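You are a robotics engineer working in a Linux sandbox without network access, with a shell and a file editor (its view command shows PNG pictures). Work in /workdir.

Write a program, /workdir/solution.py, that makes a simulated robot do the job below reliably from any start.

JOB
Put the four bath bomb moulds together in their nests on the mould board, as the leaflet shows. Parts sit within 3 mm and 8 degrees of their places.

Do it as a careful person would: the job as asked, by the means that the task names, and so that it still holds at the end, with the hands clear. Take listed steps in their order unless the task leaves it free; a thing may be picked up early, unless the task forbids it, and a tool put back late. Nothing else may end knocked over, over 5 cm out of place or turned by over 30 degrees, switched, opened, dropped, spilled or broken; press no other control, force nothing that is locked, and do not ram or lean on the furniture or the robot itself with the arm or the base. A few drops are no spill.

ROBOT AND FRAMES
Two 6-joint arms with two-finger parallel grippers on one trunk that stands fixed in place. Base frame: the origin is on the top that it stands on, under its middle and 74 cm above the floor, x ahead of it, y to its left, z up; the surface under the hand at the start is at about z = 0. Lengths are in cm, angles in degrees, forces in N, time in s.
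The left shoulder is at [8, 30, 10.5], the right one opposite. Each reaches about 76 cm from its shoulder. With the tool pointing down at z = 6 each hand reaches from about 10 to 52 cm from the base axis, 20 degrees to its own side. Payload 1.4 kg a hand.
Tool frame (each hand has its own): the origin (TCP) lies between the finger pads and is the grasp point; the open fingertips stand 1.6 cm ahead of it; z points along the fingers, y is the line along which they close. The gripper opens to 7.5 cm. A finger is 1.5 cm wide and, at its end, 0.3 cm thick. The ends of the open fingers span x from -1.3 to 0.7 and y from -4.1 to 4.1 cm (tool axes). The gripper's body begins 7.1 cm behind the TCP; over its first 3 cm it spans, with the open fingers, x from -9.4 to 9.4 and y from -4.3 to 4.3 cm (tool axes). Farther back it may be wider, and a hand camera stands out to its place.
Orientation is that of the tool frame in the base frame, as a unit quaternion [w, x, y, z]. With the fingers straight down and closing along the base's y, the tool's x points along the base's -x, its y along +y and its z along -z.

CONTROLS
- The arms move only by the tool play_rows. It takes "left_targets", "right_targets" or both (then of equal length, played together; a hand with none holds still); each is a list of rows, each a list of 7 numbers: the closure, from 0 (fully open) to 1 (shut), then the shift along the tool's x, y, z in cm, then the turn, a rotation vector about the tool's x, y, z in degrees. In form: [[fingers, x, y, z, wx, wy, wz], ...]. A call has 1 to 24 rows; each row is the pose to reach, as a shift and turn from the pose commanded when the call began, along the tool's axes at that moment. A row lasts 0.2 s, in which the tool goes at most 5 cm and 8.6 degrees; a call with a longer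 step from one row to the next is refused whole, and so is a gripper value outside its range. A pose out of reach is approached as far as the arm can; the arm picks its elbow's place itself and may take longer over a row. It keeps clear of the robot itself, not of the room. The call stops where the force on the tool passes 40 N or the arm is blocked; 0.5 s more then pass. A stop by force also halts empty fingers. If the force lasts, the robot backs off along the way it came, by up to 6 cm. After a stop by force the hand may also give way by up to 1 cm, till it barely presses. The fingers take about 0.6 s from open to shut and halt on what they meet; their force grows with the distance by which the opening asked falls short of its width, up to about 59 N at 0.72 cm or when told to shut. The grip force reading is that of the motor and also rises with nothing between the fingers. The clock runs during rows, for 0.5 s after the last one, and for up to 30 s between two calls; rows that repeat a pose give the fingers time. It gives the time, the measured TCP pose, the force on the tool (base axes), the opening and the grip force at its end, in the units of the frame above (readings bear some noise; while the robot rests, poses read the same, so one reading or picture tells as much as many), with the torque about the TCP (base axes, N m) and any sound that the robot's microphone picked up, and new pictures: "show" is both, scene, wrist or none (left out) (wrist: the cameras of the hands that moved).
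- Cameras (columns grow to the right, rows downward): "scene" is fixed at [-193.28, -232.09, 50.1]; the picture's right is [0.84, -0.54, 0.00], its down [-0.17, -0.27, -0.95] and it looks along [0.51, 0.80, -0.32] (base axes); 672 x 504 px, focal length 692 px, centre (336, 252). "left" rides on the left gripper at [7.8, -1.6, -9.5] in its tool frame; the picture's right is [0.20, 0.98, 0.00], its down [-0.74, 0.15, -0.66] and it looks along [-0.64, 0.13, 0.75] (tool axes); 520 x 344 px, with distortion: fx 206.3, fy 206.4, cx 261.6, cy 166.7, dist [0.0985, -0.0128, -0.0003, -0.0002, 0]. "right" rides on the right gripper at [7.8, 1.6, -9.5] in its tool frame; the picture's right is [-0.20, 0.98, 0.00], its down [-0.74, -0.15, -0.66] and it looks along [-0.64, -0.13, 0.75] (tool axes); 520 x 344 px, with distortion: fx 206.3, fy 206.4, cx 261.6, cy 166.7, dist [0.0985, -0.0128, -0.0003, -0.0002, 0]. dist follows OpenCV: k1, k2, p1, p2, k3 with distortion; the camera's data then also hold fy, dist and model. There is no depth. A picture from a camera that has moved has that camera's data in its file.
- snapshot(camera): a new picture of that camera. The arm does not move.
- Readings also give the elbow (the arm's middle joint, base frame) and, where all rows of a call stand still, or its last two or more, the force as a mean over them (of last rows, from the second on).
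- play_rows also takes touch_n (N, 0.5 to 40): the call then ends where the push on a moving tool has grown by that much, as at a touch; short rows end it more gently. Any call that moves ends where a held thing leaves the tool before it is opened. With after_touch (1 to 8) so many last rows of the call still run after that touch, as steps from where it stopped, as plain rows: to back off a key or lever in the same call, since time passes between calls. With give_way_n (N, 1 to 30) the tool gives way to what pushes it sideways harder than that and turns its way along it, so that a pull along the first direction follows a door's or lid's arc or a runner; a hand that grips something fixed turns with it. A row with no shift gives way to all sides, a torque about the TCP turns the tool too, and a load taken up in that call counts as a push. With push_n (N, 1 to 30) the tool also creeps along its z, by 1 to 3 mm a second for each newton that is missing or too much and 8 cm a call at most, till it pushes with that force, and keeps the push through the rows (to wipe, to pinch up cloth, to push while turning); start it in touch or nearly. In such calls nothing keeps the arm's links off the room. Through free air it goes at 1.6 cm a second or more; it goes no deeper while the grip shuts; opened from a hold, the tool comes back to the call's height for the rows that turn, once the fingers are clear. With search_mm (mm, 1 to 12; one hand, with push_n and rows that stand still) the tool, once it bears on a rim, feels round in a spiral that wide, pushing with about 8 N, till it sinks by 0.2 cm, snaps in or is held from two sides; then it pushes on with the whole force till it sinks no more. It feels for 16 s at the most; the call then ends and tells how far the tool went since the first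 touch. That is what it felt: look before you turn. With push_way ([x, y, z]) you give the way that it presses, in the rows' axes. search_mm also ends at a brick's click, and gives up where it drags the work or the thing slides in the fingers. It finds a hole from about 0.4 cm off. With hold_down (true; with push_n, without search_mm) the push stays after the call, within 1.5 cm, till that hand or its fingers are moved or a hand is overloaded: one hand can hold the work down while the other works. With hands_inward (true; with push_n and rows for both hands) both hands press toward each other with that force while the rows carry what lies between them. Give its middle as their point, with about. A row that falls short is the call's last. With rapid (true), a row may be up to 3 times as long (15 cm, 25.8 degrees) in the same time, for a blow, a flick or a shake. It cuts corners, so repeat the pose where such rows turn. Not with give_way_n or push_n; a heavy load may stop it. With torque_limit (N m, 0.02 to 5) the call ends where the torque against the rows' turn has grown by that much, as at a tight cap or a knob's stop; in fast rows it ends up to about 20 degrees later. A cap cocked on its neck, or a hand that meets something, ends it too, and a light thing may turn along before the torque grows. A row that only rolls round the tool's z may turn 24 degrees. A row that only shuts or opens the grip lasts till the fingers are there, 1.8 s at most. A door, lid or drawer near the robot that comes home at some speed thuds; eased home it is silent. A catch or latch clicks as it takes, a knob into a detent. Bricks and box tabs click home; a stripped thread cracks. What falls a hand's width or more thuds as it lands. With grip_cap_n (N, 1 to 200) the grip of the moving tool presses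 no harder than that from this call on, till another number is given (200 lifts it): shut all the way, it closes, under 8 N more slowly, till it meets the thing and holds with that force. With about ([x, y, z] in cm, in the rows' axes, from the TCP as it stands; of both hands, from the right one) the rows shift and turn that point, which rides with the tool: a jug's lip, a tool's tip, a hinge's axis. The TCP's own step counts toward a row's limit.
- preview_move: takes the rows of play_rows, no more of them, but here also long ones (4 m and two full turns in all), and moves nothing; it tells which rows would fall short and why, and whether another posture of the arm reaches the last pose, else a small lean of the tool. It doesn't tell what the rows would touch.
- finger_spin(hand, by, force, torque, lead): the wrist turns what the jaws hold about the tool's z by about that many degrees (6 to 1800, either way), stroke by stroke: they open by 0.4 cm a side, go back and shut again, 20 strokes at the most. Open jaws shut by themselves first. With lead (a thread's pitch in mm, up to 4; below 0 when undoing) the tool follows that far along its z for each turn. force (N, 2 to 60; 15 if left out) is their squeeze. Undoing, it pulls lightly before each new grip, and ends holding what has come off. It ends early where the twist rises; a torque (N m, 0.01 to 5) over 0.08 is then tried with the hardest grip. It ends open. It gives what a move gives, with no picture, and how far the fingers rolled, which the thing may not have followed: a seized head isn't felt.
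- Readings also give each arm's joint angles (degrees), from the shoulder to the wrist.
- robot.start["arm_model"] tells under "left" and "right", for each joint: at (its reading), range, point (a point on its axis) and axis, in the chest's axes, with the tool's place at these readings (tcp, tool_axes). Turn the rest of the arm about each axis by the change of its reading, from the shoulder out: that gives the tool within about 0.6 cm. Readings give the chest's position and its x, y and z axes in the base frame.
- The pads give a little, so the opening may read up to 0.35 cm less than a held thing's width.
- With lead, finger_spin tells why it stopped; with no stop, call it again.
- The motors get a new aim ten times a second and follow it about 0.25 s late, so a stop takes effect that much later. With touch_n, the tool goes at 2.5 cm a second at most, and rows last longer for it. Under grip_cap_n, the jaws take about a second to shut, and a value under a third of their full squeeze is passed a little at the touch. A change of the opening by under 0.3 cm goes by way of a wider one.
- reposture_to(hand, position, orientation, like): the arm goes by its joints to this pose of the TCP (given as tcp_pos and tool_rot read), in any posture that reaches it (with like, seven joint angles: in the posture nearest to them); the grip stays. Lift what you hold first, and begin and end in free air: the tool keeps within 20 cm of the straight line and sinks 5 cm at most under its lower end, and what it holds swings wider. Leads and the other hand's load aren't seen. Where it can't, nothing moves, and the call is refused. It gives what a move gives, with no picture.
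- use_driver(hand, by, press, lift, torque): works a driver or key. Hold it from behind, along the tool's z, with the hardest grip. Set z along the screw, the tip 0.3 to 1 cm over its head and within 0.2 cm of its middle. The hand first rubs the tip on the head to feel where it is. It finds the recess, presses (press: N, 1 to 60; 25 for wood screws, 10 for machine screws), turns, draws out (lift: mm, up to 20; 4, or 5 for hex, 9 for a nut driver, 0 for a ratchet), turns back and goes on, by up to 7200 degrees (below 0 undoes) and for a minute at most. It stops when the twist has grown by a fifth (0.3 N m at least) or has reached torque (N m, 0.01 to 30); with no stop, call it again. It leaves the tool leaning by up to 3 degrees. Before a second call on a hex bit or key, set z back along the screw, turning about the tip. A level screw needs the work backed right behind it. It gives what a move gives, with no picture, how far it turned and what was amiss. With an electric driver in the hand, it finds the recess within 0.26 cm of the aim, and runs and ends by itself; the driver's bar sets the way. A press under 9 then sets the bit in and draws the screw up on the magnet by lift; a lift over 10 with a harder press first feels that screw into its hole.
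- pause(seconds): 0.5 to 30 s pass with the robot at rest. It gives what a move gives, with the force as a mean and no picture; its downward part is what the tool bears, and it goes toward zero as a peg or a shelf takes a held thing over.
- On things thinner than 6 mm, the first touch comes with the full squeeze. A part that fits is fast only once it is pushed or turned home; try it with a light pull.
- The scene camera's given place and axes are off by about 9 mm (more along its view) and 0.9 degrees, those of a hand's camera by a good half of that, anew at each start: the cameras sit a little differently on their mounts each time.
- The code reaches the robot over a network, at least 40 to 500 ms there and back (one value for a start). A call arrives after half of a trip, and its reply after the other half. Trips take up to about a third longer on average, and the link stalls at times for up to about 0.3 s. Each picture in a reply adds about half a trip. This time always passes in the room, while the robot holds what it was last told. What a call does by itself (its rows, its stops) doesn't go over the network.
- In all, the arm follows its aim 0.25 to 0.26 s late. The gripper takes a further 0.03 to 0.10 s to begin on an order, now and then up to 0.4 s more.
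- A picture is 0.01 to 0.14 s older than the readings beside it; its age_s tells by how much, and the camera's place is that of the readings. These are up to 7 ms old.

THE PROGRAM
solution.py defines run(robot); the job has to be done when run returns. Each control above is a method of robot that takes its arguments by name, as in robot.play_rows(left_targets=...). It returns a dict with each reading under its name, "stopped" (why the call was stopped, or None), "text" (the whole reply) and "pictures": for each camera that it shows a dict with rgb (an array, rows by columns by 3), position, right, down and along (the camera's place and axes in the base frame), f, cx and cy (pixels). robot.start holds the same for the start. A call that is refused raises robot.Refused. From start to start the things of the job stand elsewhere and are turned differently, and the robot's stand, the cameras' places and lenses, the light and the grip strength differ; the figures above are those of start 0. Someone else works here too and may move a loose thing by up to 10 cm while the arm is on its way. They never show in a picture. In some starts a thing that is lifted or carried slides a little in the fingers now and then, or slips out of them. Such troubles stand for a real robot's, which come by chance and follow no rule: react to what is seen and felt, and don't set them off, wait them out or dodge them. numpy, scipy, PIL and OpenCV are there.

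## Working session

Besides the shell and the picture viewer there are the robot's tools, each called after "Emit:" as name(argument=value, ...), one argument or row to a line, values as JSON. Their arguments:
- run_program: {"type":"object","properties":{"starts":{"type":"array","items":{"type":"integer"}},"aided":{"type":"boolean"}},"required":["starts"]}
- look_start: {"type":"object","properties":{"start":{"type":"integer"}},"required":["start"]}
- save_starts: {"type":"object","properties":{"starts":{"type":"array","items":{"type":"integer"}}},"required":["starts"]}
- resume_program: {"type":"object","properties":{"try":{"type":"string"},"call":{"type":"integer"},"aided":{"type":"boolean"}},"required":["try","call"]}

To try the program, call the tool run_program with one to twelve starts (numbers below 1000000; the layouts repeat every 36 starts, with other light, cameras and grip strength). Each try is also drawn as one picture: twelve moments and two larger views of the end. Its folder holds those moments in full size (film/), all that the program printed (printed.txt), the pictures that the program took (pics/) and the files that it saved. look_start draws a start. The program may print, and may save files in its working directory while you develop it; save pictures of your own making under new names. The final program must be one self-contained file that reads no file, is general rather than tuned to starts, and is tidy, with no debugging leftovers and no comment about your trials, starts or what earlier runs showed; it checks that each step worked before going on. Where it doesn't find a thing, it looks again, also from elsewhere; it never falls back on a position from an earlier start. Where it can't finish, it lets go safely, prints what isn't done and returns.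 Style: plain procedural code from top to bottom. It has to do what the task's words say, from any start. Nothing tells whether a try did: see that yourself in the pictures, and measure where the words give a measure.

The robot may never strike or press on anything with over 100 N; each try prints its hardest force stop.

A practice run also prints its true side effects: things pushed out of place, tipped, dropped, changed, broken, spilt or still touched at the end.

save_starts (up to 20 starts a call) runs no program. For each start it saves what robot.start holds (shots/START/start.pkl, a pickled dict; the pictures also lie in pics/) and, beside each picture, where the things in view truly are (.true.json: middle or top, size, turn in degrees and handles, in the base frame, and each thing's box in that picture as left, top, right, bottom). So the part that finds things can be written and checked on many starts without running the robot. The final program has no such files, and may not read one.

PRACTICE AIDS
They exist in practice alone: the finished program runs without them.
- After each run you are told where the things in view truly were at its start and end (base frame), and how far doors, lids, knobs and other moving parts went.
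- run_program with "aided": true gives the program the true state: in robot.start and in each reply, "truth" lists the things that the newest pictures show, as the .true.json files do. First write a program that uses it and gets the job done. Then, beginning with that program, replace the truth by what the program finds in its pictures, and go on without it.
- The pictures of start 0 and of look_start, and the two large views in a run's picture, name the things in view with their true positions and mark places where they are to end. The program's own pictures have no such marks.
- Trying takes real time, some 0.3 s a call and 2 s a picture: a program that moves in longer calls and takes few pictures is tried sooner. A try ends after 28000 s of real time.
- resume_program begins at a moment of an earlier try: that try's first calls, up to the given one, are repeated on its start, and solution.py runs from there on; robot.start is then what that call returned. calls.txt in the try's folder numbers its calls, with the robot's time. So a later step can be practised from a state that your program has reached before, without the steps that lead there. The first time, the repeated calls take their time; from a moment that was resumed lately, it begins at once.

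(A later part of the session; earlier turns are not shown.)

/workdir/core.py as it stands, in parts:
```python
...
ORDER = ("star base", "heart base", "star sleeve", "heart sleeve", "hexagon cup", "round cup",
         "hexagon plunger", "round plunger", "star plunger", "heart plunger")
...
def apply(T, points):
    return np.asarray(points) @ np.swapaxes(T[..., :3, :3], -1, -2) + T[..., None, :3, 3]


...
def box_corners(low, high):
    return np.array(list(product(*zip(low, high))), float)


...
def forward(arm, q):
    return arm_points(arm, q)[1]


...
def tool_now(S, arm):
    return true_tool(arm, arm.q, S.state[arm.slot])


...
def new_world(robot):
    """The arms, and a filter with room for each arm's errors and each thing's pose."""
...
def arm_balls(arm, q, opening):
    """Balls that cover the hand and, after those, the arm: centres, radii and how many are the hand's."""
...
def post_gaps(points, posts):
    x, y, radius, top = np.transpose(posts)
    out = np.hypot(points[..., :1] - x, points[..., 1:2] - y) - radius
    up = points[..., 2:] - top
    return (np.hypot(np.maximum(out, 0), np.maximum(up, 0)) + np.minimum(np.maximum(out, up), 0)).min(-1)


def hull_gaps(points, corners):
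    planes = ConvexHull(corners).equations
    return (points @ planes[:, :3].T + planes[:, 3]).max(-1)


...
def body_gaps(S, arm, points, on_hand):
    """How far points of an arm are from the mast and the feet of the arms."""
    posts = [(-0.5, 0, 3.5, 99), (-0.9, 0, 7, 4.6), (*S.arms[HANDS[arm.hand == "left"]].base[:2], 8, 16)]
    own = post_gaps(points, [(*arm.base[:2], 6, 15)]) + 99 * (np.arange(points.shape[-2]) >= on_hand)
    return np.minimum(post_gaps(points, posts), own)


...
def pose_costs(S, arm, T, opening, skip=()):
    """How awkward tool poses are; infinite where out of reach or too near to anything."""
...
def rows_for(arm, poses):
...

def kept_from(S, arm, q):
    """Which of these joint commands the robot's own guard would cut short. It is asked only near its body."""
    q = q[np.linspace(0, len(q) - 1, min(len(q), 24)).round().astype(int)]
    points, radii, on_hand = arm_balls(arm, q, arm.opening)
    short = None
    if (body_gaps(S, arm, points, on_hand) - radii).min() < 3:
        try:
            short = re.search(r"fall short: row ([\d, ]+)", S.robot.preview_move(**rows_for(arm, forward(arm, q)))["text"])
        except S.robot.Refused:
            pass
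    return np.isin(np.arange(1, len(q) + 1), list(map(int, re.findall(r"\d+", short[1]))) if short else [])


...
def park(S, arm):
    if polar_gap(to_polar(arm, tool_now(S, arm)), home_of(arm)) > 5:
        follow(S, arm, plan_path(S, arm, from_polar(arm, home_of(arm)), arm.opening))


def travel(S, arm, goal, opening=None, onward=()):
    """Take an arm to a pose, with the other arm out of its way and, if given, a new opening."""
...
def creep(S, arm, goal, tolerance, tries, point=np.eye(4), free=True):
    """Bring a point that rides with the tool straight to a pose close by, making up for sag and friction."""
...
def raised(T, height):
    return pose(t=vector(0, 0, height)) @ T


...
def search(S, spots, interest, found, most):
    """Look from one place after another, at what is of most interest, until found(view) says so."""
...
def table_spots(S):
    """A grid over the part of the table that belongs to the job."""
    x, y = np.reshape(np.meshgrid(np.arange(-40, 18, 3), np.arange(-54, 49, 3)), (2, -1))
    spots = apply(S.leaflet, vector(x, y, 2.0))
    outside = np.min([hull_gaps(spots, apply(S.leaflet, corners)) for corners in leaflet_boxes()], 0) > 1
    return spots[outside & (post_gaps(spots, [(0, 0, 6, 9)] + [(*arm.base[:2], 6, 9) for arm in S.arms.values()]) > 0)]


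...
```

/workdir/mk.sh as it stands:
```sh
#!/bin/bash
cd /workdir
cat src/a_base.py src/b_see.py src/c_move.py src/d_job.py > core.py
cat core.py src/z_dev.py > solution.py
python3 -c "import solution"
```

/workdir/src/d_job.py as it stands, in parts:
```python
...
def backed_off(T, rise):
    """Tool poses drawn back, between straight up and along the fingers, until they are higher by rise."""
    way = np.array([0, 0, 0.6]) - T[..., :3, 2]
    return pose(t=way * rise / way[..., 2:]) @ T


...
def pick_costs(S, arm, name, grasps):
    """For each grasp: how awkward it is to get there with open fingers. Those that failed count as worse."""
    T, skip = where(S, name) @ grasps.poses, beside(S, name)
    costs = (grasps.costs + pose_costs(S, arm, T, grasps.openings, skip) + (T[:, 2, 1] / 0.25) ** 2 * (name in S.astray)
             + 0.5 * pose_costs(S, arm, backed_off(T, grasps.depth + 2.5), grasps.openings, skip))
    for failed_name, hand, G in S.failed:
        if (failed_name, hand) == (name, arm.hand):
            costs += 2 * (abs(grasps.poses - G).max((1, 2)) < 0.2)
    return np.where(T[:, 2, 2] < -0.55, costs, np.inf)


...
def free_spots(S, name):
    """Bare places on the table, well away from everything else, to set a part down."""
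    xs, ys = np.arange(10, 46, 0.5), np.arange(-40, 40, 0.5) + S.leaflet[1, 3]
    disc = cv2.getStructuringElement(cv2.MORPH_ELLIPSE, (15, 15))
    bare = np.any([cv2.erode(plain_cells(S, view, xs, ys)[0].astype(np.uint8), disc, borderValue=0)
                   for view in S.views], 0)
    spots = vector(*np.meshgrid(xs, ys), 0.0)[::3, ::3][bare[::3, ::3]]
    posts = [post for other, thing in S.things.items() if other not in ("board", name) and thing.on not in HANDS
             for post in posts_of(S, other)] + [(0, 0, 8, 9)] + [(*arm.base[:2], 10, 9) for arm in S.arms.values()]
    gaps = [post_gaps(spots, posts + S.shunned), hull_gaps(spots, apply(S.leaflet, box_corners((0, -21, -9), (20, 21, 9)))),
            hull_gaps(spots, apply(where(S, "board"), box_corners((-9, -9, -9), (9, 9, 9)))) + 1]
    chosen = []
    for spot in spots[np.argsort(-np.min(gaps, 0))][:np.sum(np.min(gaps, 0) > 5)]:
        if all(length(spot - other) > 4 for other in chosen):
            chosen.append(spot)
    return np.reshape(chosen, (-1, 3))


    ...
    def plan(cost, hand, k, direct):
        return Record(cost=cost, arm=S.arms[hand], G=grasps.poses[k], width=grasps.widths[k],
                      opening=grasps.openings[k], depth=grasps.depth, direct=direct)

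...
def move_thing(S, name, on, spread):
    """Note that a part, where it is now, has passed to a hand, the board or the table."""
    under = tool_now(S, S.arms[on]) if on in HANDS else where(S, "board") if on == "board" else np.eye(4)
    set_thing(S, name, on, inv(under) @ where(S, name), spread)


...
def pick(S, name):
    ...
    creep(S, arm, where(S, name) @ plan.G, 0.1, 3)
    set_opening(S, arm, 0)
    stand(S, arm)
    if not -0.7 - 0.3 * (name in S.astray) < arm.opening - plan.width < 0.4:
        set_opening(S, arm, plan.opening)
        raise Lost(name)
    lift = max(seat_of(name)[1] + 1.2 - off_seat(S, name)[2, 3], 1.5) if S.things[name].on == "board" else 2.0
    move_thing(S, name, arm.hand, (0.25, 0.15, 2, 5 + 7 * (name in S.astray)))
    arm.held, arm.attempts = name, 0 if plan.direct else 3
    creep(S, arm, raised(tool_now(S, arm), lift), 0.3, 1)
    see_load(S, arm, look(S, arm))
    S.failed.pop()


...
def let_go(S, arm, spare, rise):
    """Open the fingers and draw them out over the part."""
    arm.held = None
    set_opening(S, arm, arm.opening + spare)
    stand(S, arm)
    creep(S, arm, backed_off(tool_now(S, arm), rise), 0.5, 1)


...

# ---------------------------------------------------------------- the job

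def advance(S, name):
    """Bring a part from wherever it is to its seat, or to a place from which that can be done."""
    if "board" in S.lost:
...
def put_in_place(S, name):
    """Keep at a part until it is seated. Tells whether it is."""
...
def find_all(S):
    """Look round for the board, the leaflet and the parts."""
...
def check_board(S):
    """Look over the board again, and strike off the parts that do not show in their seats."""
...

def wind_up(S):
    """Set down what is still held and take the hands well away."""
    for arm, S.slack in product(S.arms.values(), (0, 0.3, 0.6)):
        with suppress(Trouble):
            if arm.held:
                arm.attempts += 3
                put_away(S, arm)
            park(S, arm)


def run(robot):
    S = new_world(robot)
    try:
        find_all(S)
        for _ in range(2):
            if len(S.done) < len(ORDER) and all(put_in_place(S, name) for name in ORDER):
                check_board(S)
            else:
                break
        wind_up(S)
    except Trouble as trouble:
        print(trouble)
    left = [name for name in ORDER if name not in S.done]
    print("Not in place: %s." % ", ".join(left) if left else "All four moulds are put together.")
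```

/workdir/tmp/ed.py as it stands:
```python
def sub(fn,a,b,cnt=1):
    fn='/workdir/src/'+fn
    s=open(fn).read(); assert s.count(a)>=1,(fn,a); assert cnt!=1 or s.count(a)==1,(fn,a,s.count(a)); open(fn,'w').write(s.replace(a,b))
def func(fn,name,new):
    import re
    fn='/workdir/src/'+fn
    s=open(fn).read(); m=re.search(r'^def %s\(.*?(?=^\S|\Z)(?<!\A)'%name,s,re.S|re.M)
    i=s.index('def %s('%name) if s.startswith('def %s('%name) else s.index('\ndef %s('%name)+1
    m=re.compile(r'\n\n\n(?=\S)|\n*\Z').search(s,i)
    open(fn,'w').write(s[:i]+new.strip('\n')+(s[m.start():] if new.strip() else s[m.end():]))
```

```bash
cd /workdir && sed -n 340,670p src/b_see.py; ls runs | tail -20; cat chk.py; cat lg.sh
```

```text
def board_guesses(S, view):
    """Poses at which the dark nest rims, and the parts in them, would match the picture best."""
    cell, half = 0.4, 24
    xs, ys = np.arange(-5, 68, cell), np.arange(-85, 70, cell)
    dark = cv2.morphologyEx(view.image.max(2), cv2.MORPH_BLACKHAT, np.ones((15, 15), np.uint8))
    rims = [SHAPES["board"].points[SHAPES["board"].other[:, 2] > 0]]
    rims += [apply(flat(*at, 0), np.c_[grow(outline_of(f), by), outline_of(f)[:, 0]])
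             for f, at in NEST.items() for by in (-0.5, -1.0, 1.7)]
    layers = [(np.minimum(dark / 60, 1), RIM_TOP, rims[0], np.vstack(rims[1:]))]
    for family in sorted({family_of(name) for name, thing in S.things.items() if thing.on == "board"}):
        top = max(own_pose(S, name)[2, 3] + min(HEIGHT[kind_of(name)], 4.4) for name, thing in S.things.items()
                  if thing.on == "board" and family_of(name) == family and kind_of(name) != "plunger")
        ring = np.c_[polygon(1.4, 12) + NEST[family], np.zeros(12)]
        layers.append((0.25 * colour_mask(view, family).astype(np.float32), top - 0.5, ring, None))
    maps = [np.multiply(*from_above(S, view, image, xs, ys, z)) for image, z, _, _ in layers]
    rows, columns = np.nonzero(maps[0])
    if len(rows) < 100:
        return []
    crop = np.s_[max(rows.min() - 5, 0):rows.max() + 5, max(columns.min() - 5, 0):columns.max() + 5]
    maps = [cv2.GaussianBlur(layer[crop], (0, 0), 1.0) for layer in maps]
    guesses = []
    for yaw in rad(np.arange(0, 360, 6)):
        score = 0
        for layer, (_, _, plus, minus) in zip(maps, layers):
            kernel = np.zeros((2 * half + 1, 2 * half + 1), np.float32)
            for points, sign in ((plus, 1), (minus, -1)):
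                if points is not None:
                    at = np.clip(np.round(points @ turn(2, yaw).T / cell).astype(int) + half, 0, 2 * half)
                    np.add.at(kernel, (at[:, 1], at[:, 0]), sign / len(points))
            score = score + cv2.filter2D(layer, -1, kernel, borderType=cv2.BORDER_CONSTANT)
        i, j = np.unravel_index(score.argmax(), score.shape)
        guesses.append((score[i, j], flat(xs[crop[1]][j], ys[crop[0]][i], 0, yaw)))
    guesses.sort(key=lambda guess: -guess[0])
    distinct = []
    for score, T in guesses:
        if score > 0.1 and all(length(twist(inv(T) @ other) * [1, 1, 1, 1, 1, 8]) > 2.5 for other in distinct):
            distinct.append(T)
    return distinct[:5]


def locate(S, view, name, guesses, reaches, least_share, least_count=25):
    """Fit a thing from each guess (on, pose, spread) and note the best fit, if it is good.

    Where the thing has not moved since it was last seen, this also sharpens the arm's errors.
    """
    fade_wobble(S, view.arm, view.q)
    before, best = (S.things, S.state, S.cov), None
    for on, T, spread in guesses:
        S.things, S.state, S.cov = (kept.copy() for kept in before)
        set_thing(S, name, on, T, spread)
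        fit = fit_edges(S, view, [name], reaches)
        count, share = fit.fits[name]
        if count >= least_count and share > least_share and fit.surprise < 35:
            least_share, best = share, (S.things, fit.state, fit.cov)
            C = in_camera(S, view, name, fit.state)
            if share > 0.9:
                break
    S.things, S.state, S.cov = before
    if best is None:
        return False
    if name in S.things and S.things[name].on == best[0][name].on:
        change = inv(in_camera(S, view, name)) @ C
        rest = 0 if family_of(name) == "round" else wrap(yaw_of(change), period_of(name))
        alike = flat(0, 0, 0, rest - yaw_of(change))
        start = S.state.copy()
        start[S.slots[name]] = twist(nudge(start[S.slots[name]]) @ change @ alike)
        if length(change[:3, 3]) < 8 and abs(rest) < 0.3:
            fit = fit_edges(S, view, [name], (3, 2, 2), start)
            if fit.fits[name][1] > least_share - 0.1 and fit.surprise < 25:
                S.state, S.cov = fit.state, fit.cov
                return True
    S.things, S.state, S.cov = best
    return True


def find_board(S, view):
    bare = not any(thing.on == "board" for thing in S.things.values())
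    guesses = [("table", T, (3, 0.03, 0.05, 8)) for T in board_guesses(S, view)]
    return locate(S, view, "board", guesses, (10, 8, 6, 4, 3, 2, 2), 0.85 if bare else 0.75, 170 if bare else 80)


def find_leaflet(S, views):
    """Find the leaflet by its coloured drawings. Its frame is at the middle of its foot."""
    maps = [(inv(camera_pose(S, view)), view.arm.lens, view.free.astype(np.float32),
             {f: cv2.GaussianBlur(colour_mask(view, f, 0.04).astype(np.float32), (0, 0), 3) for f in DRAWINGS})
            for view in views if camera_pose(S, view)[0, 2] > 0.2]

    def scores(poses):
        total = 0
        for family, spots in DRAWINGS.items():
            left, up = np.transpose(spots)
            points = apply(poses, vector(up * np.sin(LEAFLET_TILT), left, up * np.cos(LEAFLET_TILT)))
            colour, shown = 0, 0.3
            for back, lens, free, colours in maps:
                uv = pixels(lens, apply(back, points))
                colour, shown = colour + sample(colours[family] * free, uv), shown + sample(free, uv)
            total = total + (colour / shown).sum(1)
        return total

    best = S.leaflet
    if best is None:
        poses = flat(*np.reshape(np.meshgrid(np.arange(28, 56, 1.5), np.arange(-60, 45, 1.2), 0, 0), (4, -1)))
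        best = poses[scores(poses).argmax()]
    for step in (0.8, 0.5, 0.25):
        x, y, yaw = np.reshape(np.meshgrid(*[np.arange(-3, 4) * step] * 3), (3, -1))
        poses = best @ flat(x, y, 0, yaw / 20)
        best = poses[scores(poses).argmax()]
    if scores(best[None])[0] < 3.5:
        return False
    S.leaflet = best
    return True


def silhouette(lens, name, C, origin=(0, 0), size=None):
    mask = np.zeros((size or lens.size)[::-1], np.uint8)
    for outer, _, low, high, *_ in SHAPES[name].prisms:
        rings = vector(outer[:, 0], outer[:, 1], np.array([[low], [high]]))
        uv = np.int32(8 * (pixels(lens, apply(C, rings)) - origin))
        for ring in uv:
            cv2.fillPoly(mask, [ring], 1, shift=3)
        for side in np.stack([uv[0], uv[1], np.roll(uv[1], 1, 0), np.roll(uv[0], 1, 0)], 1):
            cv2.fillConvexPoly(mask, side, 1, shift=3)
    return mask > 0


def find_blobs(S, view, family, known=()):
    """Patches of a family's colour on the table, apart from the parts that are held, seated or known."""
    lens, camera = view.arm.lens, camera_pose(S, view)
    free = view.free & ~mask_of(lens, lambda rays: hidden_by_scenery(
        S, camera[:3, 3], on_level(camera, rays, 2.0)))
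    for name, thing in S.things.items():
        if name != "board" and (thing.on == view.arm.hand or name in S.done or name in known):
            C, margin = in_camera(S, view, name), 5 if thing.on != "table" else 9
            if C[2, 3] > 3:
                free &= cv2.dilate(silhouette(lens, name, C).astype(np.uint8), np.ones((margin, margin))) == 0
    mask = cv2.morphologyEx((colour_mask(view, family) & free).astype(np.uint8), cv2.MORPH_CLOSE, np.ones((3, 3)))
    for other in HUE:
        if other != family:
            free &= ~colour_mask(view, other)
    blobs = []
    for contour in cv2.findContours(mask, cv2.RETR_EXTERNAL, cv2.CHAIN_APPROX_SIMPLE)[0]:
        if cv2.contourArea(contour) > 100:
            filled = cv2.drawContours(np.zeros_like(mask), [contour], -1, 1, -1)
            filled = cv2.morphologyEx(filled, cv2.MORPH_OPEN, np.ones((3, 3))) > 0
            if filled.sum() > 100:
                blobs.append(make_blob(view, camera, filled, free))
    return [blob for blob in blobs if blob.reach < 60 and 3 < blob.area < 70]


def make_blob(view, camera, mask, free):
    """A patch cut out of a picture, with the mask of where it could have shown and how whole it is."""
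    lens, (x, y, w, h) = view.arm.lens, cv2.boundingRect(mask.astype(np.uint8))
    pad = max(w, h) // 2
    window = np.s_[y:y + h + 2 * pad, x:x + w + 2 * pad]
    blob = Record(view=view, camera=camera, origin=(x - pad, y - pad), ray=lens.rays[mask].mean(0),
                  mask=np.pad(mask, pad)[window], free=np.pad(free | mask, pad)[window],
                  rays=np.pad(lens.rays, ((pad, pad), (pad, pad), (0, 0)), "edge")[window])
    blob.whole = blob.free[cv2.dilate(blob.mask.astype(np.uint8), np.ones((5, 5))) > blob.mask].mean()
    blob.at = on_level(camera, blob.ray[None], 2.0)[0]
    blob.reach = length(blob.at - camera[:3, 3])
    blob.area = mask.sum() * (blob.reach / lens.focal[0]) ** 2 / length(blob.ray) ** 3
    return blob


def draw_on(blob, name, T):
    """What would show of a part at T in a blob's window: its mask, the share of it and the overlap."""
    drawn = silhouette(blob.view.arm.lens, name, inv(blob.camera) @ T, blob.origin, blob.mask.shape[::-1])
    shown = drawn & blob.free
    return shown, shown.sum() / (drawn.sum() + 1), (shown & blob.mask).sum() / (shown | blob.mask).sum()


def on_level(camera, rays, z):
    """Where rays of a camera meet a level plane; those that miss it end far off."""
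    ways = rays @ camera[:3, :3].T
    return camera[:3, 3] + ways * ((z - camera[2, 3]) / np.minimum(ways[:, 2], -0.05))[:, None]


def match_upright(blob, name):
    """How well an upright part covers a blob at each turn: a list of (overlap, pose), the best first."""
    camera, period, matches = blob.camera, period_of(name), []
    height = (TRAY_FLOOR + HEIGHT[kind_of(name)]) / 2
    aim, middle = (on_level(camera, blob.ray[None], z)[0] for z in (0.0, height))
    for yaw in np.arange(0, period - 0.01, rad(12 + 20 * (period < 0.6))):
        for _ in range(3 if matches else 5):
            T = flat(*middle, yaw) @ inv(middle_of(name))
            shown, share, overlap = draw_on(blob, name, T)
            if shown.sum() < 20:
                return sorted(matches, key=lambda match: -match[0])
            way = middle - camera[:3, 3]
            way += (aim - on_level(camera, blob.rays[shown].mean(0)[None], 0.0)[0]) * -way[2] / camera[2, 3]
            scale = np.sqrt(shown.sum() / blob.mask.sum()) * (1 - 0.5 / np.sqrt(blob.mask.sum()))
            level = np.clip(camera[2, 3] + scale * way[2], height - 1.0, height + 1.5)
            middle = camera[:3, 3] + way * (level - camera[2, 3]) / way[2]
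        if share > 0.6:
            matches.append((overlap, T))
    return sorted(matches, key=lambda match: -match[0])


def find_parts(S, view, wanted, least_whole=0.5):
    """Look for upright loose parts in a picture and note those found. Gives their names."""
    found, camera = [], camera_pose(S, view)
    wanted = [name for name in wanted if name not in S.done and name not in S.astray]
    for family in sorted({family_of(name) for name in wanted}):
        loose = [name for name in kin_of(family) if name not in S.done and name != view.arm.held]
        offers = []
        for blob in find_blobs(S, view, family):
            if blob.whole < least_whole:
                continue
            matches = {name: match_upright(blob, name) for name in loose}
            best = max([match[0][0] for match in matches.values() if match], default=0)
            offers += [(match[0][0], name, match, blob) for name, match in matches.items()
                       if match and match[0][0] > max(0.74, best - 0.02) and name in wanted]
        taken = []
        for best, name, matches, blob in sorted(offers, key=lambda offer: -offer[0]):
            if name in found or any(blob is other for other in taken):
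                continue
            poses = []
            for overlap, T in matches:
                if overlap > best - 0.04 and all(abs(wrap(yaw_of(T) - yaw_of(other), period_of(name)))
                                                 > rad(20) for other in poses):
                    way = apply(T, [(0, 0, 2)])[0] - camera[:3, 3]
                    poses.append(pose(t=way * (TRAY_FLOOR / 2 - T[2, 3]) / way[2]) @ T)
            guesses = [("table", T, (1.5, 0.22, 0.1, 12)) for T in poses[:3]]
            if locate(S, view, name, guesses, (6, 5, 4, 3, 2, 2), 0.58, 35):
                found.append(name)
                taken.append(blob)
    return found


def find_in_seat(S, view, name):
    """Look whether a part has come to stand in its seat."""
    guesses = [("board", seat_of(name)[0], (0.12, 0.3, 2, 3))]
    ready = holder_of(name) in S.done or not holder_of(name)
    return ready and locate(S, view, name, guesses, (4, 3, 2, 2), 0.72, 50)


def find_stray(S, view, name, spot):
    """Of the patches of a part's colour that no other part accounts for, the one nearest to a spot."""
    blobs = find_blobs(S, view, family_of(name), [other for other in kin_of(name) if other != name])
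    return min(blobs, key=lambda blob: length(blob.at - spot), default=None)


def meeting_point(eyes, points):
    """The point nearest to the lines from the eyes through the points."""
    ways = np.subtract(points, eyes) / length(np.subtract(points, eyes))[:, None]
    across = 1.003 * np.eye(3) - ways[:, :, None] * ways[:, None]
    return np.linalg.solve(across.sum(0), np.einsum("kij,kj->i", across, points))


def stances_of(name):
    """Poses of a part about its middle that cover all the ways it can lie."""
    tilts = (0, 22, 45, 68, 90) + (107, 130, 155, 180) * (len(flips_of(name)) == 1)
    return [pose(turn(2, heading) @ turn(1, tilt) @ turn(2, roll)) @ inv(middle_of(name)) for tilt in rad(tilts)
            for heading in np.linspace(0, 2 * np.pi, int(1 + 19 * np.sin(tilt)), endpoint=False)
            for roll in np.linspace(0, period_of(name), int(np.ceil(period_of(name) / rad(31))), endpoint=False)]


def match_stances(blobs, name):
    """How well a part covers its blobs from several sides in each stance: (overlap, pose), the best first."""
    eyes, matches = [blob.camera[:3, 3] for blob in blobs], []
    centre = meeting_point(eyes, [blob.at for blob in blobs])
    for stance in stances_of(name):
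        middles, overlaps = [centre] * len(blobs), [0] * len(blobs)
        for _, (k, blob) in product(range(3), enumerate(blobs)):
            shown, share, overlaps[k] = draw_on(blob, name, pose(t=middles[k]) @ stance)
            if share > 0.1:
                depth = (centre - eyes[k]) @ blob.camera[:3, 2]
                middles[k] = middles[k] + blob.camera[:3, :3] @ (blob.ray - blob.rays[shown].mean(0)) * depth
        matches.append((np.mean(overlaps), pose(t=meeting_point(eyes, middles)) @ stance))
    return sorted(matches, key=lambda match: -match[0])


def right_way_round(S, view, name):
    """Evidence, from -1 to 1, that a cup's end in sight is as expected: darker inside the rim only if open."""
    C, outline = in_camera(S, view, name), outline_of(family_of(name))
    rings = np.array([grow(outline, 0.22), grow(outline, -0.3)])
    rings = np.hstack([rings + s * (np.roll(rings, 1, 1) - rings) for s in (0.25, 0.5, 0.75)])
    for z, sign in ((0, -1), (HEIGHT["cup"], 1)):
        eye = inv(C)[:3, 3] - (0, 0, z)
        uv = pixels(view.arm.lens, apply(C, vector(rings[..., 0], rings[..., 1], z)))
        rim, inside = sample(view.image.mean(2), uv) + 5
        shown = sample(view.free.astype(np.uint8), uv).all(0)
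        if sign * eye[2] > 0.2 * length(eye) and shown.mean() > 0.3:
            return sign * np.clip(np.median(abs(np.log(inside / rim))[shown]) / 0.1 - 1.8, -1, 1)
    return 0


def fit_stance(S, views, name, T):
    """Fit a part's edges in several pictures: its pose, the points that fit, those in sight and a score."""
    before, slot = (S.things, S.state, S.cov), S.slots[name]
    S.things, S.state, S.cov = (kept.copy() for kept in before)
    for reaches, spread in (((8, 6, 4, 3, 3), (0.5, 0.5, 8, 10)), ((3, 2, 2), (0.1, 0.1, 1.5, 1.5))):
        set_thing(S, name, "table", T, spread)
        good = count = evidence = 0
        for view in views:
            loosen(S, name, (0.2, 0.2, 0.5, 0.5))
            fit = fit_edges(S, view, [name], reaches)
            S.state[slot], S.cov[slot, slot] = fit.state[slot], fit.cov[slot, slot]
            good, count = good + np.prod(fit.fits[name]), count + fit.fits[name][0]
            evidence += right_way_round(S, view, name) if kind_of(name) == "cup" else 0
        T = where(S, name)
    S.things, S.state, S.cov = before
    return T, good, count, good - 0.6 * count + 20 * evidence


def find_stance(S, blobs, name):
    """Work out from pictures from several sides how a part lies, and note it."""
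    matches = [T for overlap, T in match_stances(blobs, name)[:18] if overlap > 0.6]
    fits = [fit_stance(S, [blob.view for blob in blobs], name, T) for T in matches]
    T, good, count, _ = max(fits, key=lambda fit: fit[3], default=(None, 0, 0, 0))
    if good < max(0.65 * count, 60):
        return False
    T = min((T @ flip for flip in flips_of(name)), key=tilt_of)
    board = where(S, "board")
    if length((T @ middle_of(name) - board @ seat_of(name)[0])[:2, 3]) < 2.5:
        set_thing(S, name, "board", inv(board) @ T, (0.3, 0.3, 2, 2))
    else:
        set_thing(S, name, "table", T, (0.3, 0.3, 2, 2))
    S.astray.add(name)
    if tilt_of(T) < rad(4) and T[2, 3] < TRAY_FLOOR + 0.4:
        S.astray.remove(name)
    return True
005_start2
005_start9
006_start9
007_start9
008_start16
009_start0
010_start0
011_start20
011_start9
012_start20
013_start9
014_start1
015_start2
016_start17
016_start22
016_start3
017_start14
017_start25
017_start8
017_start9
# chk.py runs/NNN_startS ... : true end offsets and weak spots of an aided run
import sys,pickle,re,numpy as np,core as m
np.set_printoptions(precision=2,suppress=True,linewidth=200)
for F in sys.argv[1:]:
    D=pickle.load(open(F+'/calls.pkl','rb')); T={}; first={}; fmax=(0,0)
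    for i,(n,k,r) in enumerate(D['calls']):
        if isinstance(r,str): continue
        for t in r.get('truth') or []: T[t['name']]=t; first.setdefault(t['name'],t)
        for h in m.HANDS:
            if h+'_targets' in k and h+'_contact_force' in r: fmax=max(fmax,(round(float(m.length(np.array(r[h+'_contact_force']))),1),i+1))
    out=[]
    if 'mould board' in T:
        b=T['mould board']; B=m.flat(*b['centre'][:2],0,m.rad(b['yaw']))
        for n in m.ORDER:
            t=T[n.replace(' ',' mould ')]; W=m.flat(*t['centre'][:2],t['foot_top_z'][0],m.rad(t['yaw']))
            if 'star' in n: W=W@m.flat(0,-.08 if 'sleeve' in n else -.15,0)
            R=m.inv(B@m.seat_of(n)[0])@W
            out.append('%s %.2f/%.1f/%.0f%s'%(n[:3]+n.split()[1][0],m.length(R[:2,3]),R[2,3],np.degrees(m.turned_by(n,R)),'' if not t.get('tilt') else ' T%d'%t['tilt']))
    print(F,'Fmax',fmax,'|',' '.join(out))
    for n,t in T.items():
        if (' mould ' not in n) and 'hose' not in n and (m.length(np.subtract(t['centre'],first[n]['centre']))>.15): print('   moved',n,first[n]['centre'],t['centre'])
    L=open(F+'/log.txt').read().split('\n'); q=lambda l:re.sub(r'([ [-])0\.',r'\1.',re.sub(' +',' ',l))[:190]
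    for l in L:
        if re.search('TROUBLE|MOVED|STOPPED|STANCE|RELEASE|NOT SEATED|SEARCH|IN SEAT|NONE|REFUSED|TEXT',l): print('  ',q(l))
        elif 'PLAN' in l and (float(re.search(r'cost (\S+)',l)[1])>3 or 'slack 0 ' not in l): print('  ',q(l))
        elif re.search(r'load |find_parts \[\(',l) and (s:=re.findall(r'\d+/(\d+)',l)) and int(s[-1])<68: print('   LOW',q(l))
    print('   guard',sum('GUARD' in l for l in L),'pushes',sum(l.endswith('push') for l in L))
#!/bin/bash
# lg.sh run from to [pattern]
grep -v "find_board\|find_parts \[\]" /workdir/runs/$1*/log.txt | awk -F'[][]' -v a=${2:-0} -v b=${3:-99999} '$2>=a && $2<=b' | grep -E "${4:-.}" | sed 's/  */ /g; s/\([ [-]\)0\./\1./g' | cut -c1-${W:-170}
```

```bash
cd /workdir && cat tmp/ed.py; python3 -m pyflakes core.py 2>&1 | head; awk 'length>118{print FILENAME":"FNR": "length}' src/[a-d]*.py; python3 - <<'E'
import ast,re
src=open('core.py').read(); t=ast.parse(src)
names=[n.name for n in t.body if isinstance(n,(ast.FunctionDef,ast.ClassDef))]
for n in t.body:
    if isinstance(n,ast.Assign):
        for x in ast.walk(n.targets[0]):
            if isinstance(x,ast.Name): names.append(x.id)
print([n for n in names if len(re.findall(r'\b'+n+r'\b',src))<2])
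for f in t.body:
    if isinstance(f,ast.FunctionDef):
        st={x.id for x in ast.walk(f) if isinstance(x,ast.Name) and isinstance(x.ctx,ast.Store)}|{a.arg for a in f.args.args}
        ld={x.id for x in ast.walk(f) if isinstance(x,ast.Name) and isinstance(x.ctx,ast.Load)}
        if st-ld-{'_'}: print(f.name,st-ld-{'_'})
E
```

```text
def sub(fn,a,b,cnt=1):
    fn='/workdir/src/'+fn
    s=open(fn).read(); assert s.count(a)>=1,(fn,a); assert cnt!=1 or s.count(a)==1,(fn,a,s.count(a)); open(fn,'w').write(s.replace(a,b))
def func(fn,name,new):
    import re
    fn='/workdir/src/'+fn
    s=open(fn).read(); m=re.search(r'^def %s\(.*?(?=^\S|\Z)(?<!\A)'%name,s,re.S|re.M)
    i=s.index('def %s('%name) if s.startswith('def %s('%name) else s.index('\ndef %s('%name)+1
    m=re.compile(r'\n\n\n(?=\S)|\n*\Z').search(s,i)
    open(fn,'w').write(s[:i]+new.strip('\n')+(s[m.start():] if new.strip() else s[m.end():]))
python3.13: No module named pyflakes
src/c_move.py:138: 123
src/c_move.py:372: 119
src/d_job.py:74: 120
src/d_job.py:113: 124
['run']
```

```bash
cd /workdir && cat lay.py | head -40; ls; ls runs/017_start8 | head -20; cat runs/017_start8/printed.txt
```

```text
# offline planning over all layouts with the true places
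import json,glob,pickle,sys,numpy as np,time
import core as m
np.set_printoptions(precision=0,suppress=True,linewidth=200)
def world(s):
    T={}
    for f in glob.glob(f'shots/{s}/pics/*.true.json'):
        for t in json.load(open(f))['things']: T[t['name']]=t
    d=pickle.load(open(f'shots/{s}/start.pkl','rb'))
    if 'arm_model' not in d: d['arm_model']=pickle.load(open('runs/007_start9/calls.pkl','rb'))['start']['arm_model']
    S=m.new_world(m.Record(start=d))
    for n in ('board',)+m.ORDER:
        t=T.get('mould board' if n=='board' else n.replace(' ',' mould '))
        if t and 'foot_top_z' in t: m.set_thing(S,n,'table',m.flat(*t['centre'][:2],t['foot_top_z'][0],m.rad(t['yaw'])),(0,0,0,0))
    if 'mould leaflet' in T: c=T['mould leaflet']['centre']
    elif 'sleeve pan' in T: c=np.add(T['sleeve pan']['centre'],(20.5,-23.5,0))
    else: c=(52.9,round((T['mould board']['centre'][1]+9)/10)*10-9)
    S.leaflet=m.flat(c[0]-10,c[1],0)
    for a in S.arms.values(): a.q=a.aim=m.inverse(a,m.from_polar(a,m.home_of(a)))
    return S,T
if __name__=='__main__':
  for s in map(int,sys.argv[1:]) if sys.argv[1:] else range(36):
    S,T=world(s);out=[]
    for n in m.ORDER:
        if n not in S.things: out.append(n+' ?');continue
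        g=m.GRASPS[n];best=(np.inf,);pk=np.inf
        for h,arm in S.arms.items():
            p=g.costs+m.pick_costs(S,arm,n,m.where(S,n)@g.poses);c=p+m.seat_costs(S,arm,n,g.poses).min(1);pk=min(pk,p.min())
            if c.min()<best[0]: best=(c.min(),h,c.argmin())
        if best[0]>3.5: out.append('%s %s direct %.1f pick %.1f'%(n,m.where(S,n)[:2,3],best[0],pk))
        m.set_thing(S,n,'board',m.seat_of(n)[0],(0,0,0,0))
    print(s,m.where(S,'board')[:2,3],'; '.join(out))
cal1.py
cal2.py
cal3.py
cal4.py
calf.py
cam.py
chk.py
core.py
dg.py
e1.py
e2.py
e3.py
e4.py
e5.py
err1.py
geo.py
hue.py
kin.py
lay.py
leaf.py
lg.sh
mk.sh
mont.py
ov.py
pics
rp.py
runs
shape.py
shots
solution.py
src
start0
t1.py
tab.py
tmp
v.py
calls.pkl
calls.txt
film
film.png
log.txt
pics
printed.txt
solution.py
All four moulds are put together.

done 10 calls 373 real 1503 cpu 62
```

```bash
cd /workdir/tmp && cat > p90.py <<'E'
from ed import *
func('c_move.py','kept_from','''
def kept_from(S, arm, q):
    """Which of these joint commands the robot's own guard would cut short. It is asked only near its body."""
    q = q[np.linspace(0, len(q) - 1, min(len(q), 24)).round().astype(int)]
    points, radii, on_hand = arm_balls(arm, q, arm.opening)
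    short = None
    if (body_gaps(S, arm, points, on_hand) - radii).min() < 3:
        with suppress(S.robot.Refused):
            preview = S.robot.preview_move(**rows_for(arm, forward(arm, q)))
            short = re.search(r"fall short: row ([\\d, ]+)", preview["text"])
    return np.isin(np.arange(1, len(q) + 1), list(map(int, re.findall(r"\\d+", short[1]))) if short else [])
''')
sub('c_move.py','''    return spots[outside & (post_gaps(spots, [(0, 0, 6, 9)] + [(*arm.base[:2], 6, 9) for arm in S.arms.values()]) > 0)]''',
'''    feet = [(0, 0, 6, 9)] + [(*arm.base[:2], 6, 9) for arm in S.arms.values()]
    return spots[outside & (post_gaps(spots, feet) > 0)]''')
sub('d_job.py','''    costs = (grasps.costs + pose_costs(S, arm, T, grasps.openings, skip) + (T[:, 2, 1] / 0.25) ** 2 * (name in S.astray)
             + 0.5 * pose_costs(S, arm, backed_off(T, grasps.depth + 2.5), grasps.openings, skip))''',
'''    costs = (grasps.costs + pose_costs(S, arm, T, grasps.openings, skip)
             + 0.5 * pose_costs(S, arm, backed_off(T, grasps.depth + 2.5), grasps.openings, skip)
             + (T[:, 2, 1] / 0.25) ** 2 * (name in S.astray))''')
sub('d_job.py','''    gaps = [post_gaps(spots, posts + S.shunned), hull_gaps(spots, apply(S.leaflet, box_corners((0, -21, -9), (20, 21, 9)))),
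''','''    gaps = [post_gaps(spots, posts + S.shunned),
            hull_gaps(spots, apply(S.leaflet, box_corners((0, -21, -9), (20, 21, 9)))),
''')
sub('d_job.py','''    arm.held, arm.attempts = name, 0 if plan.direct else 3
''','''    arm.held, arm.attempts, arm.taken_from = name, 0 if plan.direct else 3, tool_now(S, arm)
''')
sub('d_job.py','''

# ---------------------------------------------------------------- the job
''','''

def put_back(S, arm):
    """Set the held part down where it was picked up."""
    travel(S, arm, raised(arm.taken_from, 4), None, [arm.taken_from])
    creep(S, arm, arm.taken_from, 0.2, 2)
    move_thing(S, arm.held, "table", (1, 0.1, 5, 8))
    let_go(S, arm, 1.3, 5)


# ---------------------------------------------------------------- the job
''')
func('d_job.py','wind_up','''
def wind_up(S):
    """Set down what is still held and take the hands well away."""
    ways = ((0, put_away), (0.3, put_away), (0.3, put_back), (0.6, put_back))
    for arm, (S.slack, set_down) in product(S.arms.values(), ways):
        with suppress(Trouble):
            if arm.held:
                arm.attempts += 3
                set_down(S, arm)
            park(S, arm)


def assemble(S):
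    """Put the parts in place in the leaflet's order, check them all, and go over what is left once more."""
    try:
        for _ in range(2):
            if len(S.done) < len(ORDER) and all(put_in_place(S, name) for name in ORDER):
                check_board(S)
    finally:
        wind_up(S)
''')
func('d_job.py','run','''
def run(robot):
    S = new_world(robot)
    try:
        find_all(S)
        assemble(S)
    except Trouble as trouble:
        print(trouble)
    left = [name for name in ORDER if name not in S.done]
    print("Not in place: %s." % ", ".join(left) if left else "All four moulds are put together.")
''')
E
python3 p90.py && cd .. && ./mk.sh && awk 'length>118{print FILENAME":"FNR": "length}' src/[a-d]*.py; tail -50 core.py
```

```text
    find_leaflet(S, S.views)


def check_board(S):
    """Look over the board again, and strike off the parts that do not show in their seats."""
    unseen = {name for name in S.done if kind_of(name) != "base"}

    def found(view):
        for name in unseen:
            loosen(S, name, (0.05, 0.15, 1, 1))
        seen = observe(S, view, on_board(S)) or find_board(S, view) and observe(S, view, on_board(S))
        unseen.difference_update(name for name in seen or () if name in unseen and is_seated(S, name))
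        return not unseen

    spots = apply(where(S, "board"), [(*at, 4) for at in NEST.values()])
    search(S, spots, np.ones(len(spots)), found, 6)
    S.done = [name for name in S.done if name not in unseen]
    S.lost |= unseen


def wind_up(S):
    """Set down what is still held and take the hands well away."""
    ways = ((0, put_away), (0.3, put_away), (0.3, put_back), (0.6, put_back))
    for arm, (S.slack, set_down) in product(S.arms.values(), ways):
        with suppress(Trouble):
            if arm.held:
                arm.attempts += 3
                set_down(S, arm)
            park(S, arm)


def assemble(S):
    """Put the parts in place in the leaflet's order, check them all, and go over what is left once more."""
    try:
        for _ in range(2):
            if len(S.done) < len(ORDER) and all(put_in_place(S, name) for name in ORDER):
                check_board(S)
    finally:
        wind_up(S)


def run(robot):
    S = new_world(robot)
    try:
        find_all(S)
        assemble(S)
    except Trouble as trouble:
        print(trouble)
    left = [name for name in ORDER if name not in S.done]
    print("Not in place: %s." % ", ".join(left) if left else "All four moulds are put together.")
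```

Emit:
run_program(
  starts=[42,49,72,37],
  aided=true,
)

```text
start 42: the program ran to its end; ended at 722 s after 384 calls; force stops 0; side effects: none; picture: runs/018_start42/film.png
truly, at the start (base frame, cm): mould board middle [33.4, 1.0, 0.9], turned -90.0 degrees; heart mould sleeve middle [9.8, -14.1, 2.2], turned -60.0 degrees; heart mould plunger middle [16.6, -4.0, 2.7], turned -8.0 degrees; star mould base middle [37.9, -29.4, 1.1], turned 126.0 degrees; star mould sleeve middle [10.2, 16.9, 2.2], turned 162.0 degrees; star mould plunger middle [38.1, 17.6, 3.1], turned -110.0 degrees; round mould cup middle [27.2, 18.2, 2.6], turned 7.0 degrees; round mould plunger middle [54.0, -26.2, 2.7], turned 92.0 degrees; hexagon mould cup middle [20.8, -39.4, 2.2], turned 7.0 degrees; hexagon mould plunger middle [18.7, 8.2, 2.7], turned -3.0 degrees; sleeve pan middle [32.4, 24.5, 0.6], turned -90.0 degrees; plunger pan middle [32.4, -22.5, 0.6], turned -90.0 degrees; red hose plug middle [37.2, 46.0, 4.5], turned -90.0 degrees; blue hose plug middle [37.2, 51.5, 4.5], turned -90.0 degrees; mould leaflet middle [52.9, 1.0, 13.3], turned -90.0 degrees; red air hose middle [24.1, 55.0, 1.1]
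truly, at the end (base frame, cm): mould board middle [33.4, 1.0, 0.9], turned -90.0 degrees; heart mould base middle [37.6, 5.3, 1.9], turned -89.0 degrees; heart mould sleeve middle [37.6, 5.3, 3.4], turned -89.0 degrees; star mould sleeve middle [37.8, -3.4, 3.4], turned -162.0 degrees; star mould plunger middle [37.8, -3.4, 5.3], turned -162.0 degrees; round mould cup middle [29.3, 5.3, 3.4], turned -21.0 degrees; hexagon mould cup middle [29.4, -3.3, 3.4], turned 91.0 degrees; hexagon mould plunger middle [29.4, -3.4, 5.3], turned -29.0 degrees; sleeve pan middle [32.4, 24.5, 0.6], turned -90.0 degrees; bath bomb press middle [47.1, 68.0, 14.4], turned -90.0 degrees; plunger pan middle [32.4, -22.5, 0.6], turned -90.0 degrees
All four moulds are put together.
[120] MOVED star mould plunger [38.1, 17.6, 3.1] -110.0 -> [39.1, 17.5, 3.1] -109.0 0
done 10 calls 384 real 991 cpu 67

start 49: the program ran to its end; ended at 629 s after 371 calls; force stops 0; side effects: none; picture: runs/018_start49/film.png
truly, at the start (base frame, cm): mould board middle [33.4, 11.0, 0.9], turned -90.0 degrees; heart mould plunger middle [17.9, 3.6, 2.7], turned -84.0 degrees; star mould base middle [37.1, -13.6, 1.1], turned -161.0 degrees; star mould plunger middle [39.5, 29.9, 3.1], turned 0.0 degrees; round mould cup middle [50.2, 37.4, 2.2], turned -138.0 degrees; hexagon mould cup middle [53.2, -15.9, 2.2], turned -17.0 degrees; sleeve pan middle [32.4, 34.5, 0.6], turned -90.0 degrees; plunger pan middle [32.4, -12.5, 0.6], turned -90.0 degrees; mould leaflet middle [52.9, 11.0, 13.3], turned -90.0 degrees
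truly, at the end (base frame, cm): mould board middle [33.4, 11.0, 0.9], turned -90.0 degrees; heart mould sleeve middle [37.6, 15.4, 3.4], turned -91.0 degrees; heart mould plunger middle [37.6, 15.4, 5.3], turned -90.0 degrees; star mould sleeve middle [37.7, 6.9, 3.4], turned -18.0 degrees; star mould plunger middle [37.7, 6.9, 5.3], turned -18.0 degrees; round mould cup middle [29.4, 15.3, 3.4], turned -110.0 degrees; round mould plunger middle [29.4, 15.3, 5.3], turned 107.0 degrees; hexagon mould cup middle [29.4, 6.8, 3.4], turned -29.0 degrees; hexagon mould plunger middle [29.4, 6.8, 5.3], turned 92.0 degrees; sleeve pan middle [32.4, 34.5, 0.6], turned -90.0 degrees; plunger pan middle [32.4, -12.5, 0.6], turned -90.0 degrees; bath bomb press middle [47.1, 78.0, 14.4], turned -90.0 degrees
All four moulds are put together.
[246] MOVED hexagon mould plunger [17.1, 13.1, 2.7] 134.0 -> [17.5, 22.5, 2.7] 131.0 0
done 10 calls 371 real 903 cpu 76

start 72: the program ran to its end; ended at 615 s after 320 calls; force stops 0; side effects: none; picture: runs/018_start72/film.png
truly, at the start (base frame, cm): mould board middle [33.4, -19.0, 0.9], turned -90.0 degrees; heart mould base middle [18.3, -6.9, 0.7], turned 63.0 degrees; heart mould sleeve middle [25.4, -59.1, 2.2], turned -20.0 degrees; heart mould plunger middle [37.8, -45.1, 3.1], turned -53.0 degrees; star mould base middle [12.2, -46.6, 0.7], turned -138.0 degrees; star mould plunger middle [32.6, -3.7, 3.1], turned 159.0 degrees; round mould cup middle [35.4, 6.5, 2.6], turned 95.0 degrees; round mould plunger middle [29.4, -39.4, 3.1], turned -54.0 degrees; hexagon mould cup middle [50.8, -48.3, 2.2], turned 156.0 degrees; hexagon mould plunger middle [11.1, -2.5, 2.7], turned -82.0 degrees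; blue hose plug middle [37.2, 31.5, 4.5], turned -90.0 degrees; red hose plug middle [37.2, 26.0, 4.5], turned -90.0 degrees; blue air hose middle [27.6, 35.5, 1.5]; blue hose plug middle [37.2, 39.5, 4.5], turned -90.0 degrees; red air hose middle [24.1, 35.0, 1.1]; mould leaflet middle [52.9, -19.0, 13.3], turned -90.0 degrees
truly, at the end (base frame, cm): mould board middle [33.4, -19.0, 0.9], turned -90.0 degrees; heart mould base middle [37.6, -14.7, 1.9], turned -89.0 degrees; heart mould sleeve middle [37.6, -14.7, 3.4], turned -89.0 degrees; heart mould plunger middle [37.6, -14.6, 5.3], turned -89.0 degrees; star mould sleeve middle [37.7, -23.2, 3.4], turned -18.0 degrees; star mould plunger middle [37.6, -23.3, 5.3], turned 126.0 degrees; round mould cup middle [29.4, -14.7, 3.4], turned 96.0 degrees; round mould plunger middle [29.4, -14.8, 5.3], turned 7.0 degrees; hexagon mould cup middle [29.4, -23.3, 3.4], turned -150.0 degrees; hexagon mould plunger middle [29.5, -23.3, 5.3], turned -150.0 degrees; yellow air hose middle [26.4, 52.5, 1.4]; red air hose middle [24.1, 35.0, 1.1]; yellow hose plug middle [37.2, 48.5, 4.5], turned -90.0 degrees; blue air hose middle [27.6, 35.5, 1.5]; plunger pan middle [32.4, -42.5, 0.6], turned -90.0 degrees; yellow hose plug middle [37.2, 56.5, 4.5], turned -90.0 degrees
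All four moulds are put together.
[165] MOVED heart mould plunger [37.8, -45.1, 3.1] -53.0 -> [35.3, -40.5, 3.1] -58.0 0
done 10 calls 320 real 877 cpu 66

start 37: the program ran to its end; ended at 594 s after 346 calls; force stops 0; side effects: none; picture: runs/018_start37/film.png
truly, at the start (base frame, cm): mould board middle [27.6, -28.4, 0.9], turned -92.0 degrees; heart mould base middle [53.6, -4.0, 0.7], turned 120.0 degrees; heart mould sleeve middle [14.9, -50.7, 2.2], turned 13.0 degrees; heart mould plunger middle [49.1, -58.3, 2.7], turned -25.0 degrees; star mould base middle [25.0, -68.2, 0.7], turned 145.0 degrees; star mould sleeve middle [29.5, 10.3, 2.2], turned -150.0 degrees; star mould plunger middle [9.5, -2.0, 2.7], turned 109.0 degrees; round mould cup middle [29.6, -11.7, 2.6], turned -123.0 degrees; round mould plunger middle [31.5, -44.7, 3.1], turned -136.0 degrees; hexagon mould cup middle [29.3, -53.0, 2.6], turned 150.0 degrees; hexagon mould plunger middle [39.0, -6.1, 3.1], turned -89.0 degrees; blue hose plug middle [37.2, 29.5, 4.5], turned -90.0 degrees; red hose plug middle [37.2, 34.0, 4.5], turned -90.0 degrees; blue air hose middle [27.6, 25.5, 1.5]; blue hose plug middle [37.2, 21.5, 4.5], turned -90.0 degrees; yellow hose plug middle [37.2, 38.5, 4.5], turned -90.0 degrees
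truly, at the end (base frame, cm): mould board middle [27.6, -28.4, 0.9], turned -92.0 degrees; heart mould sleeve middle [31.9, -24.3, 3.4], turned -90.0 degrees; heart mould plunger middle [32.0, -24.3, 5.3], turned -90.0 degrees; star mould base middle [31.8, -33.0, 1.9], turned -164.0 degrees; star mould sleeve middle [31.7, -32.9, 3.4], turned 124.0 degrees; star mould plunger middle [31.9, -32.8, 5.3], turned -92.0 degrees; round mould cup middle [23.8, -24.0, 3.4], turned 144.0 degrees; round mould plunger middle [23.8, -24.0, 5.3], turned -109.0 degrees; hexagon mould cup middle [23.4, -32.5, 3.4], turned -152.0 degrees; yellow air hose middle [26.4, 42.5, 1.4]; plunger pan middle [32.4, -52.5, 0.6], turned -90.0 degrees; red hose plug middle [37.2, 34.0, 4.5], turned -90.0 degrees; red air hose middle [24.1, 25.0, 1.1]; blue hose plug middle [37.2, 29.5, 4.5], turned -90.0 degrees; blue air hose middle [27.6, 25.5, 1.5]; bath bomb press middle [47.1, 38.0, 14.4], turned -90.0 degrees
heart base: lost sight of the heart base
All four moulds are put together.
[84] MOVED heart mould base [53.6, -4.0, 0.7] 120.0 -> [55.2, -3.8, 0.7] 160.0 0
[101] MOVED mould leaflet [53.1, -31.0, 13.3] -91.0 -> [53.0, -31.8, 13.3] -90.0 0
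[311] MOVED heart mould plunger [49.1, -58.3, 2.7] -25.0 -> [53.5, -66.6, 2.7] -26.0 0
done 10 calls 346 real 882 cpu 73
```

```bash
cd /workdir && export OMP_NUM_THREADS=1 OPENBLAS_NUM_THREADS=1; python3 chk.py runs/018_*
```

```text
runs/018_start37 Fmax (4.9, 81) | stab 0.01/0.0/0 heab 0.09/0.0/1 stas 0.02/0.0/0 heas 0.09/0.0/2 hexc 0.09/0.0/-0 rouc 0.10/0.0/-0 hexp 0.09/0.0/-1 roup 0.10/0.0/0 stap 0.06/0.0/0 heap 0.07/0.0/2
   moved mould leaflet [53.1, -31.0, 13.3] [53.0, -31.8, 13.3]
   [77] PLAN heart base right cost 7.02 slack 0 polar [ 28.6 53.15 2.41 -40.19 21.04 .01] theta 21 direct False
   [84] MOVED heart mould base [53.6, -4.0, .7] 120.0 -> [55.2, -3.8, .7] 160.0 0
   [86] TROUBLE Lost('heart base') 3 ['put_in_place', 'advance', 'pick']
   [87] SEARCH
   [92] PLAN heart base right cost 4.21 slack 0 polar [ 28.73 54.65 2.54 -50.21 35. -. ] theta 35 direct True
   [101] MOVED mould leaflet [53.1, -31.0, 13.3] -91.0 -> [53.0, -31.8, 13.3] -90.0 0
   [311] MOVED heart mould plunger [49.1, -58.3, 2.7] -25.0 -> [53.5, -66.6, 2.7] -26.0 0
   [342] SEARCH
   guard 0 pushes 24
runs/018_start42 Fmax (5.7, 139) | stab 0.02/0.0/0 heab 0.03/0.0/1 stas 0.08/0.0/0 heas 0.03/0.0/1 hexc 0.03/0.0/1 rouc 0.07/0.0/0 hexp 0.08/0.0/1 roup 0.07/0.0/0 stap 0.08/0.0/0 heap 0.13/0.0/0
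   [47] SEARCH
   [97] PLAN heart base left cost 6.60 slack 0 polar [ 23.4 9.59 2.1 46. -20. -.01] theta 20 direct True
   [120] MOVED star mould plunger [38.1, 17.6, 3.1] -110.0 -> [39.1, 17.5, 3.1] -109.0 0
   [379] SEARCH
   guard 5 pushes 24
runs/018_start49 Fmax (6.6, 202) | stab 0.08/0.0/0 heab 0.09/0.0/0 stas 0.14/0.0/0 heas 0.09/0.0/-1 hexc 0.12/0.0/1 rouc 0.04/0.0/0 hexp 0.12/0.0/2 roup 0.04/0.0/-0 stap 0.08/0.0/0 heap 0.09/0.0/0
   [46] SEARCH
   [88] PLAN heart base left cost 5.71 slack 0 polar [ 14.53 9.31 2.3 45.81 -10. -. ] theta 10 direct False
   [99] RELEASE 2.1381397521740597 (array([31.03, 35.54, .66]), 12, array([11.52, 26.07, 2.64, 68.37, 1.67, .49]))
   [197] PLAN hexagon cup right cost 3.61 slack 0 polar [ 16.71 47.37 4. -32.54 6.81 12.09] theta 14 direct True
   [246] MOVED hexagon mould plunger [17.1, 13.1, 2.7] 134.0 -> [17.5, 22.5, 2.7] 131.0 0
   [366] SEARCH
   guard 0 pushes 25
runs/018_start72 Fmax (6.3, 126) | stab 0.06/0.0/0 heab 0.03/0.0/1 stas 0.04/0.0/0 heas 0.03/0.0/1 hexc 0.03/0.0/-0 rouc 0.04/0.0/0 hexp 0.12/0.0/-0 roup 0.12/0.0/0 stap 0.10/0.0/0 heap 0.09/0.0/1
   [101] PLAN star sleeve left cost 3.14 slack 0 polar [-19.38 47.03 3.86 48.14 41.92 .05] theta 42 direct True
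   [165] MOVED heart mould plunger [37.8, -45.1, 3.1] -53.0 -> [35.3, -40.5, 3.1] -58.0 0
   [316] SEARCH
   guard 0 pushes 24
```

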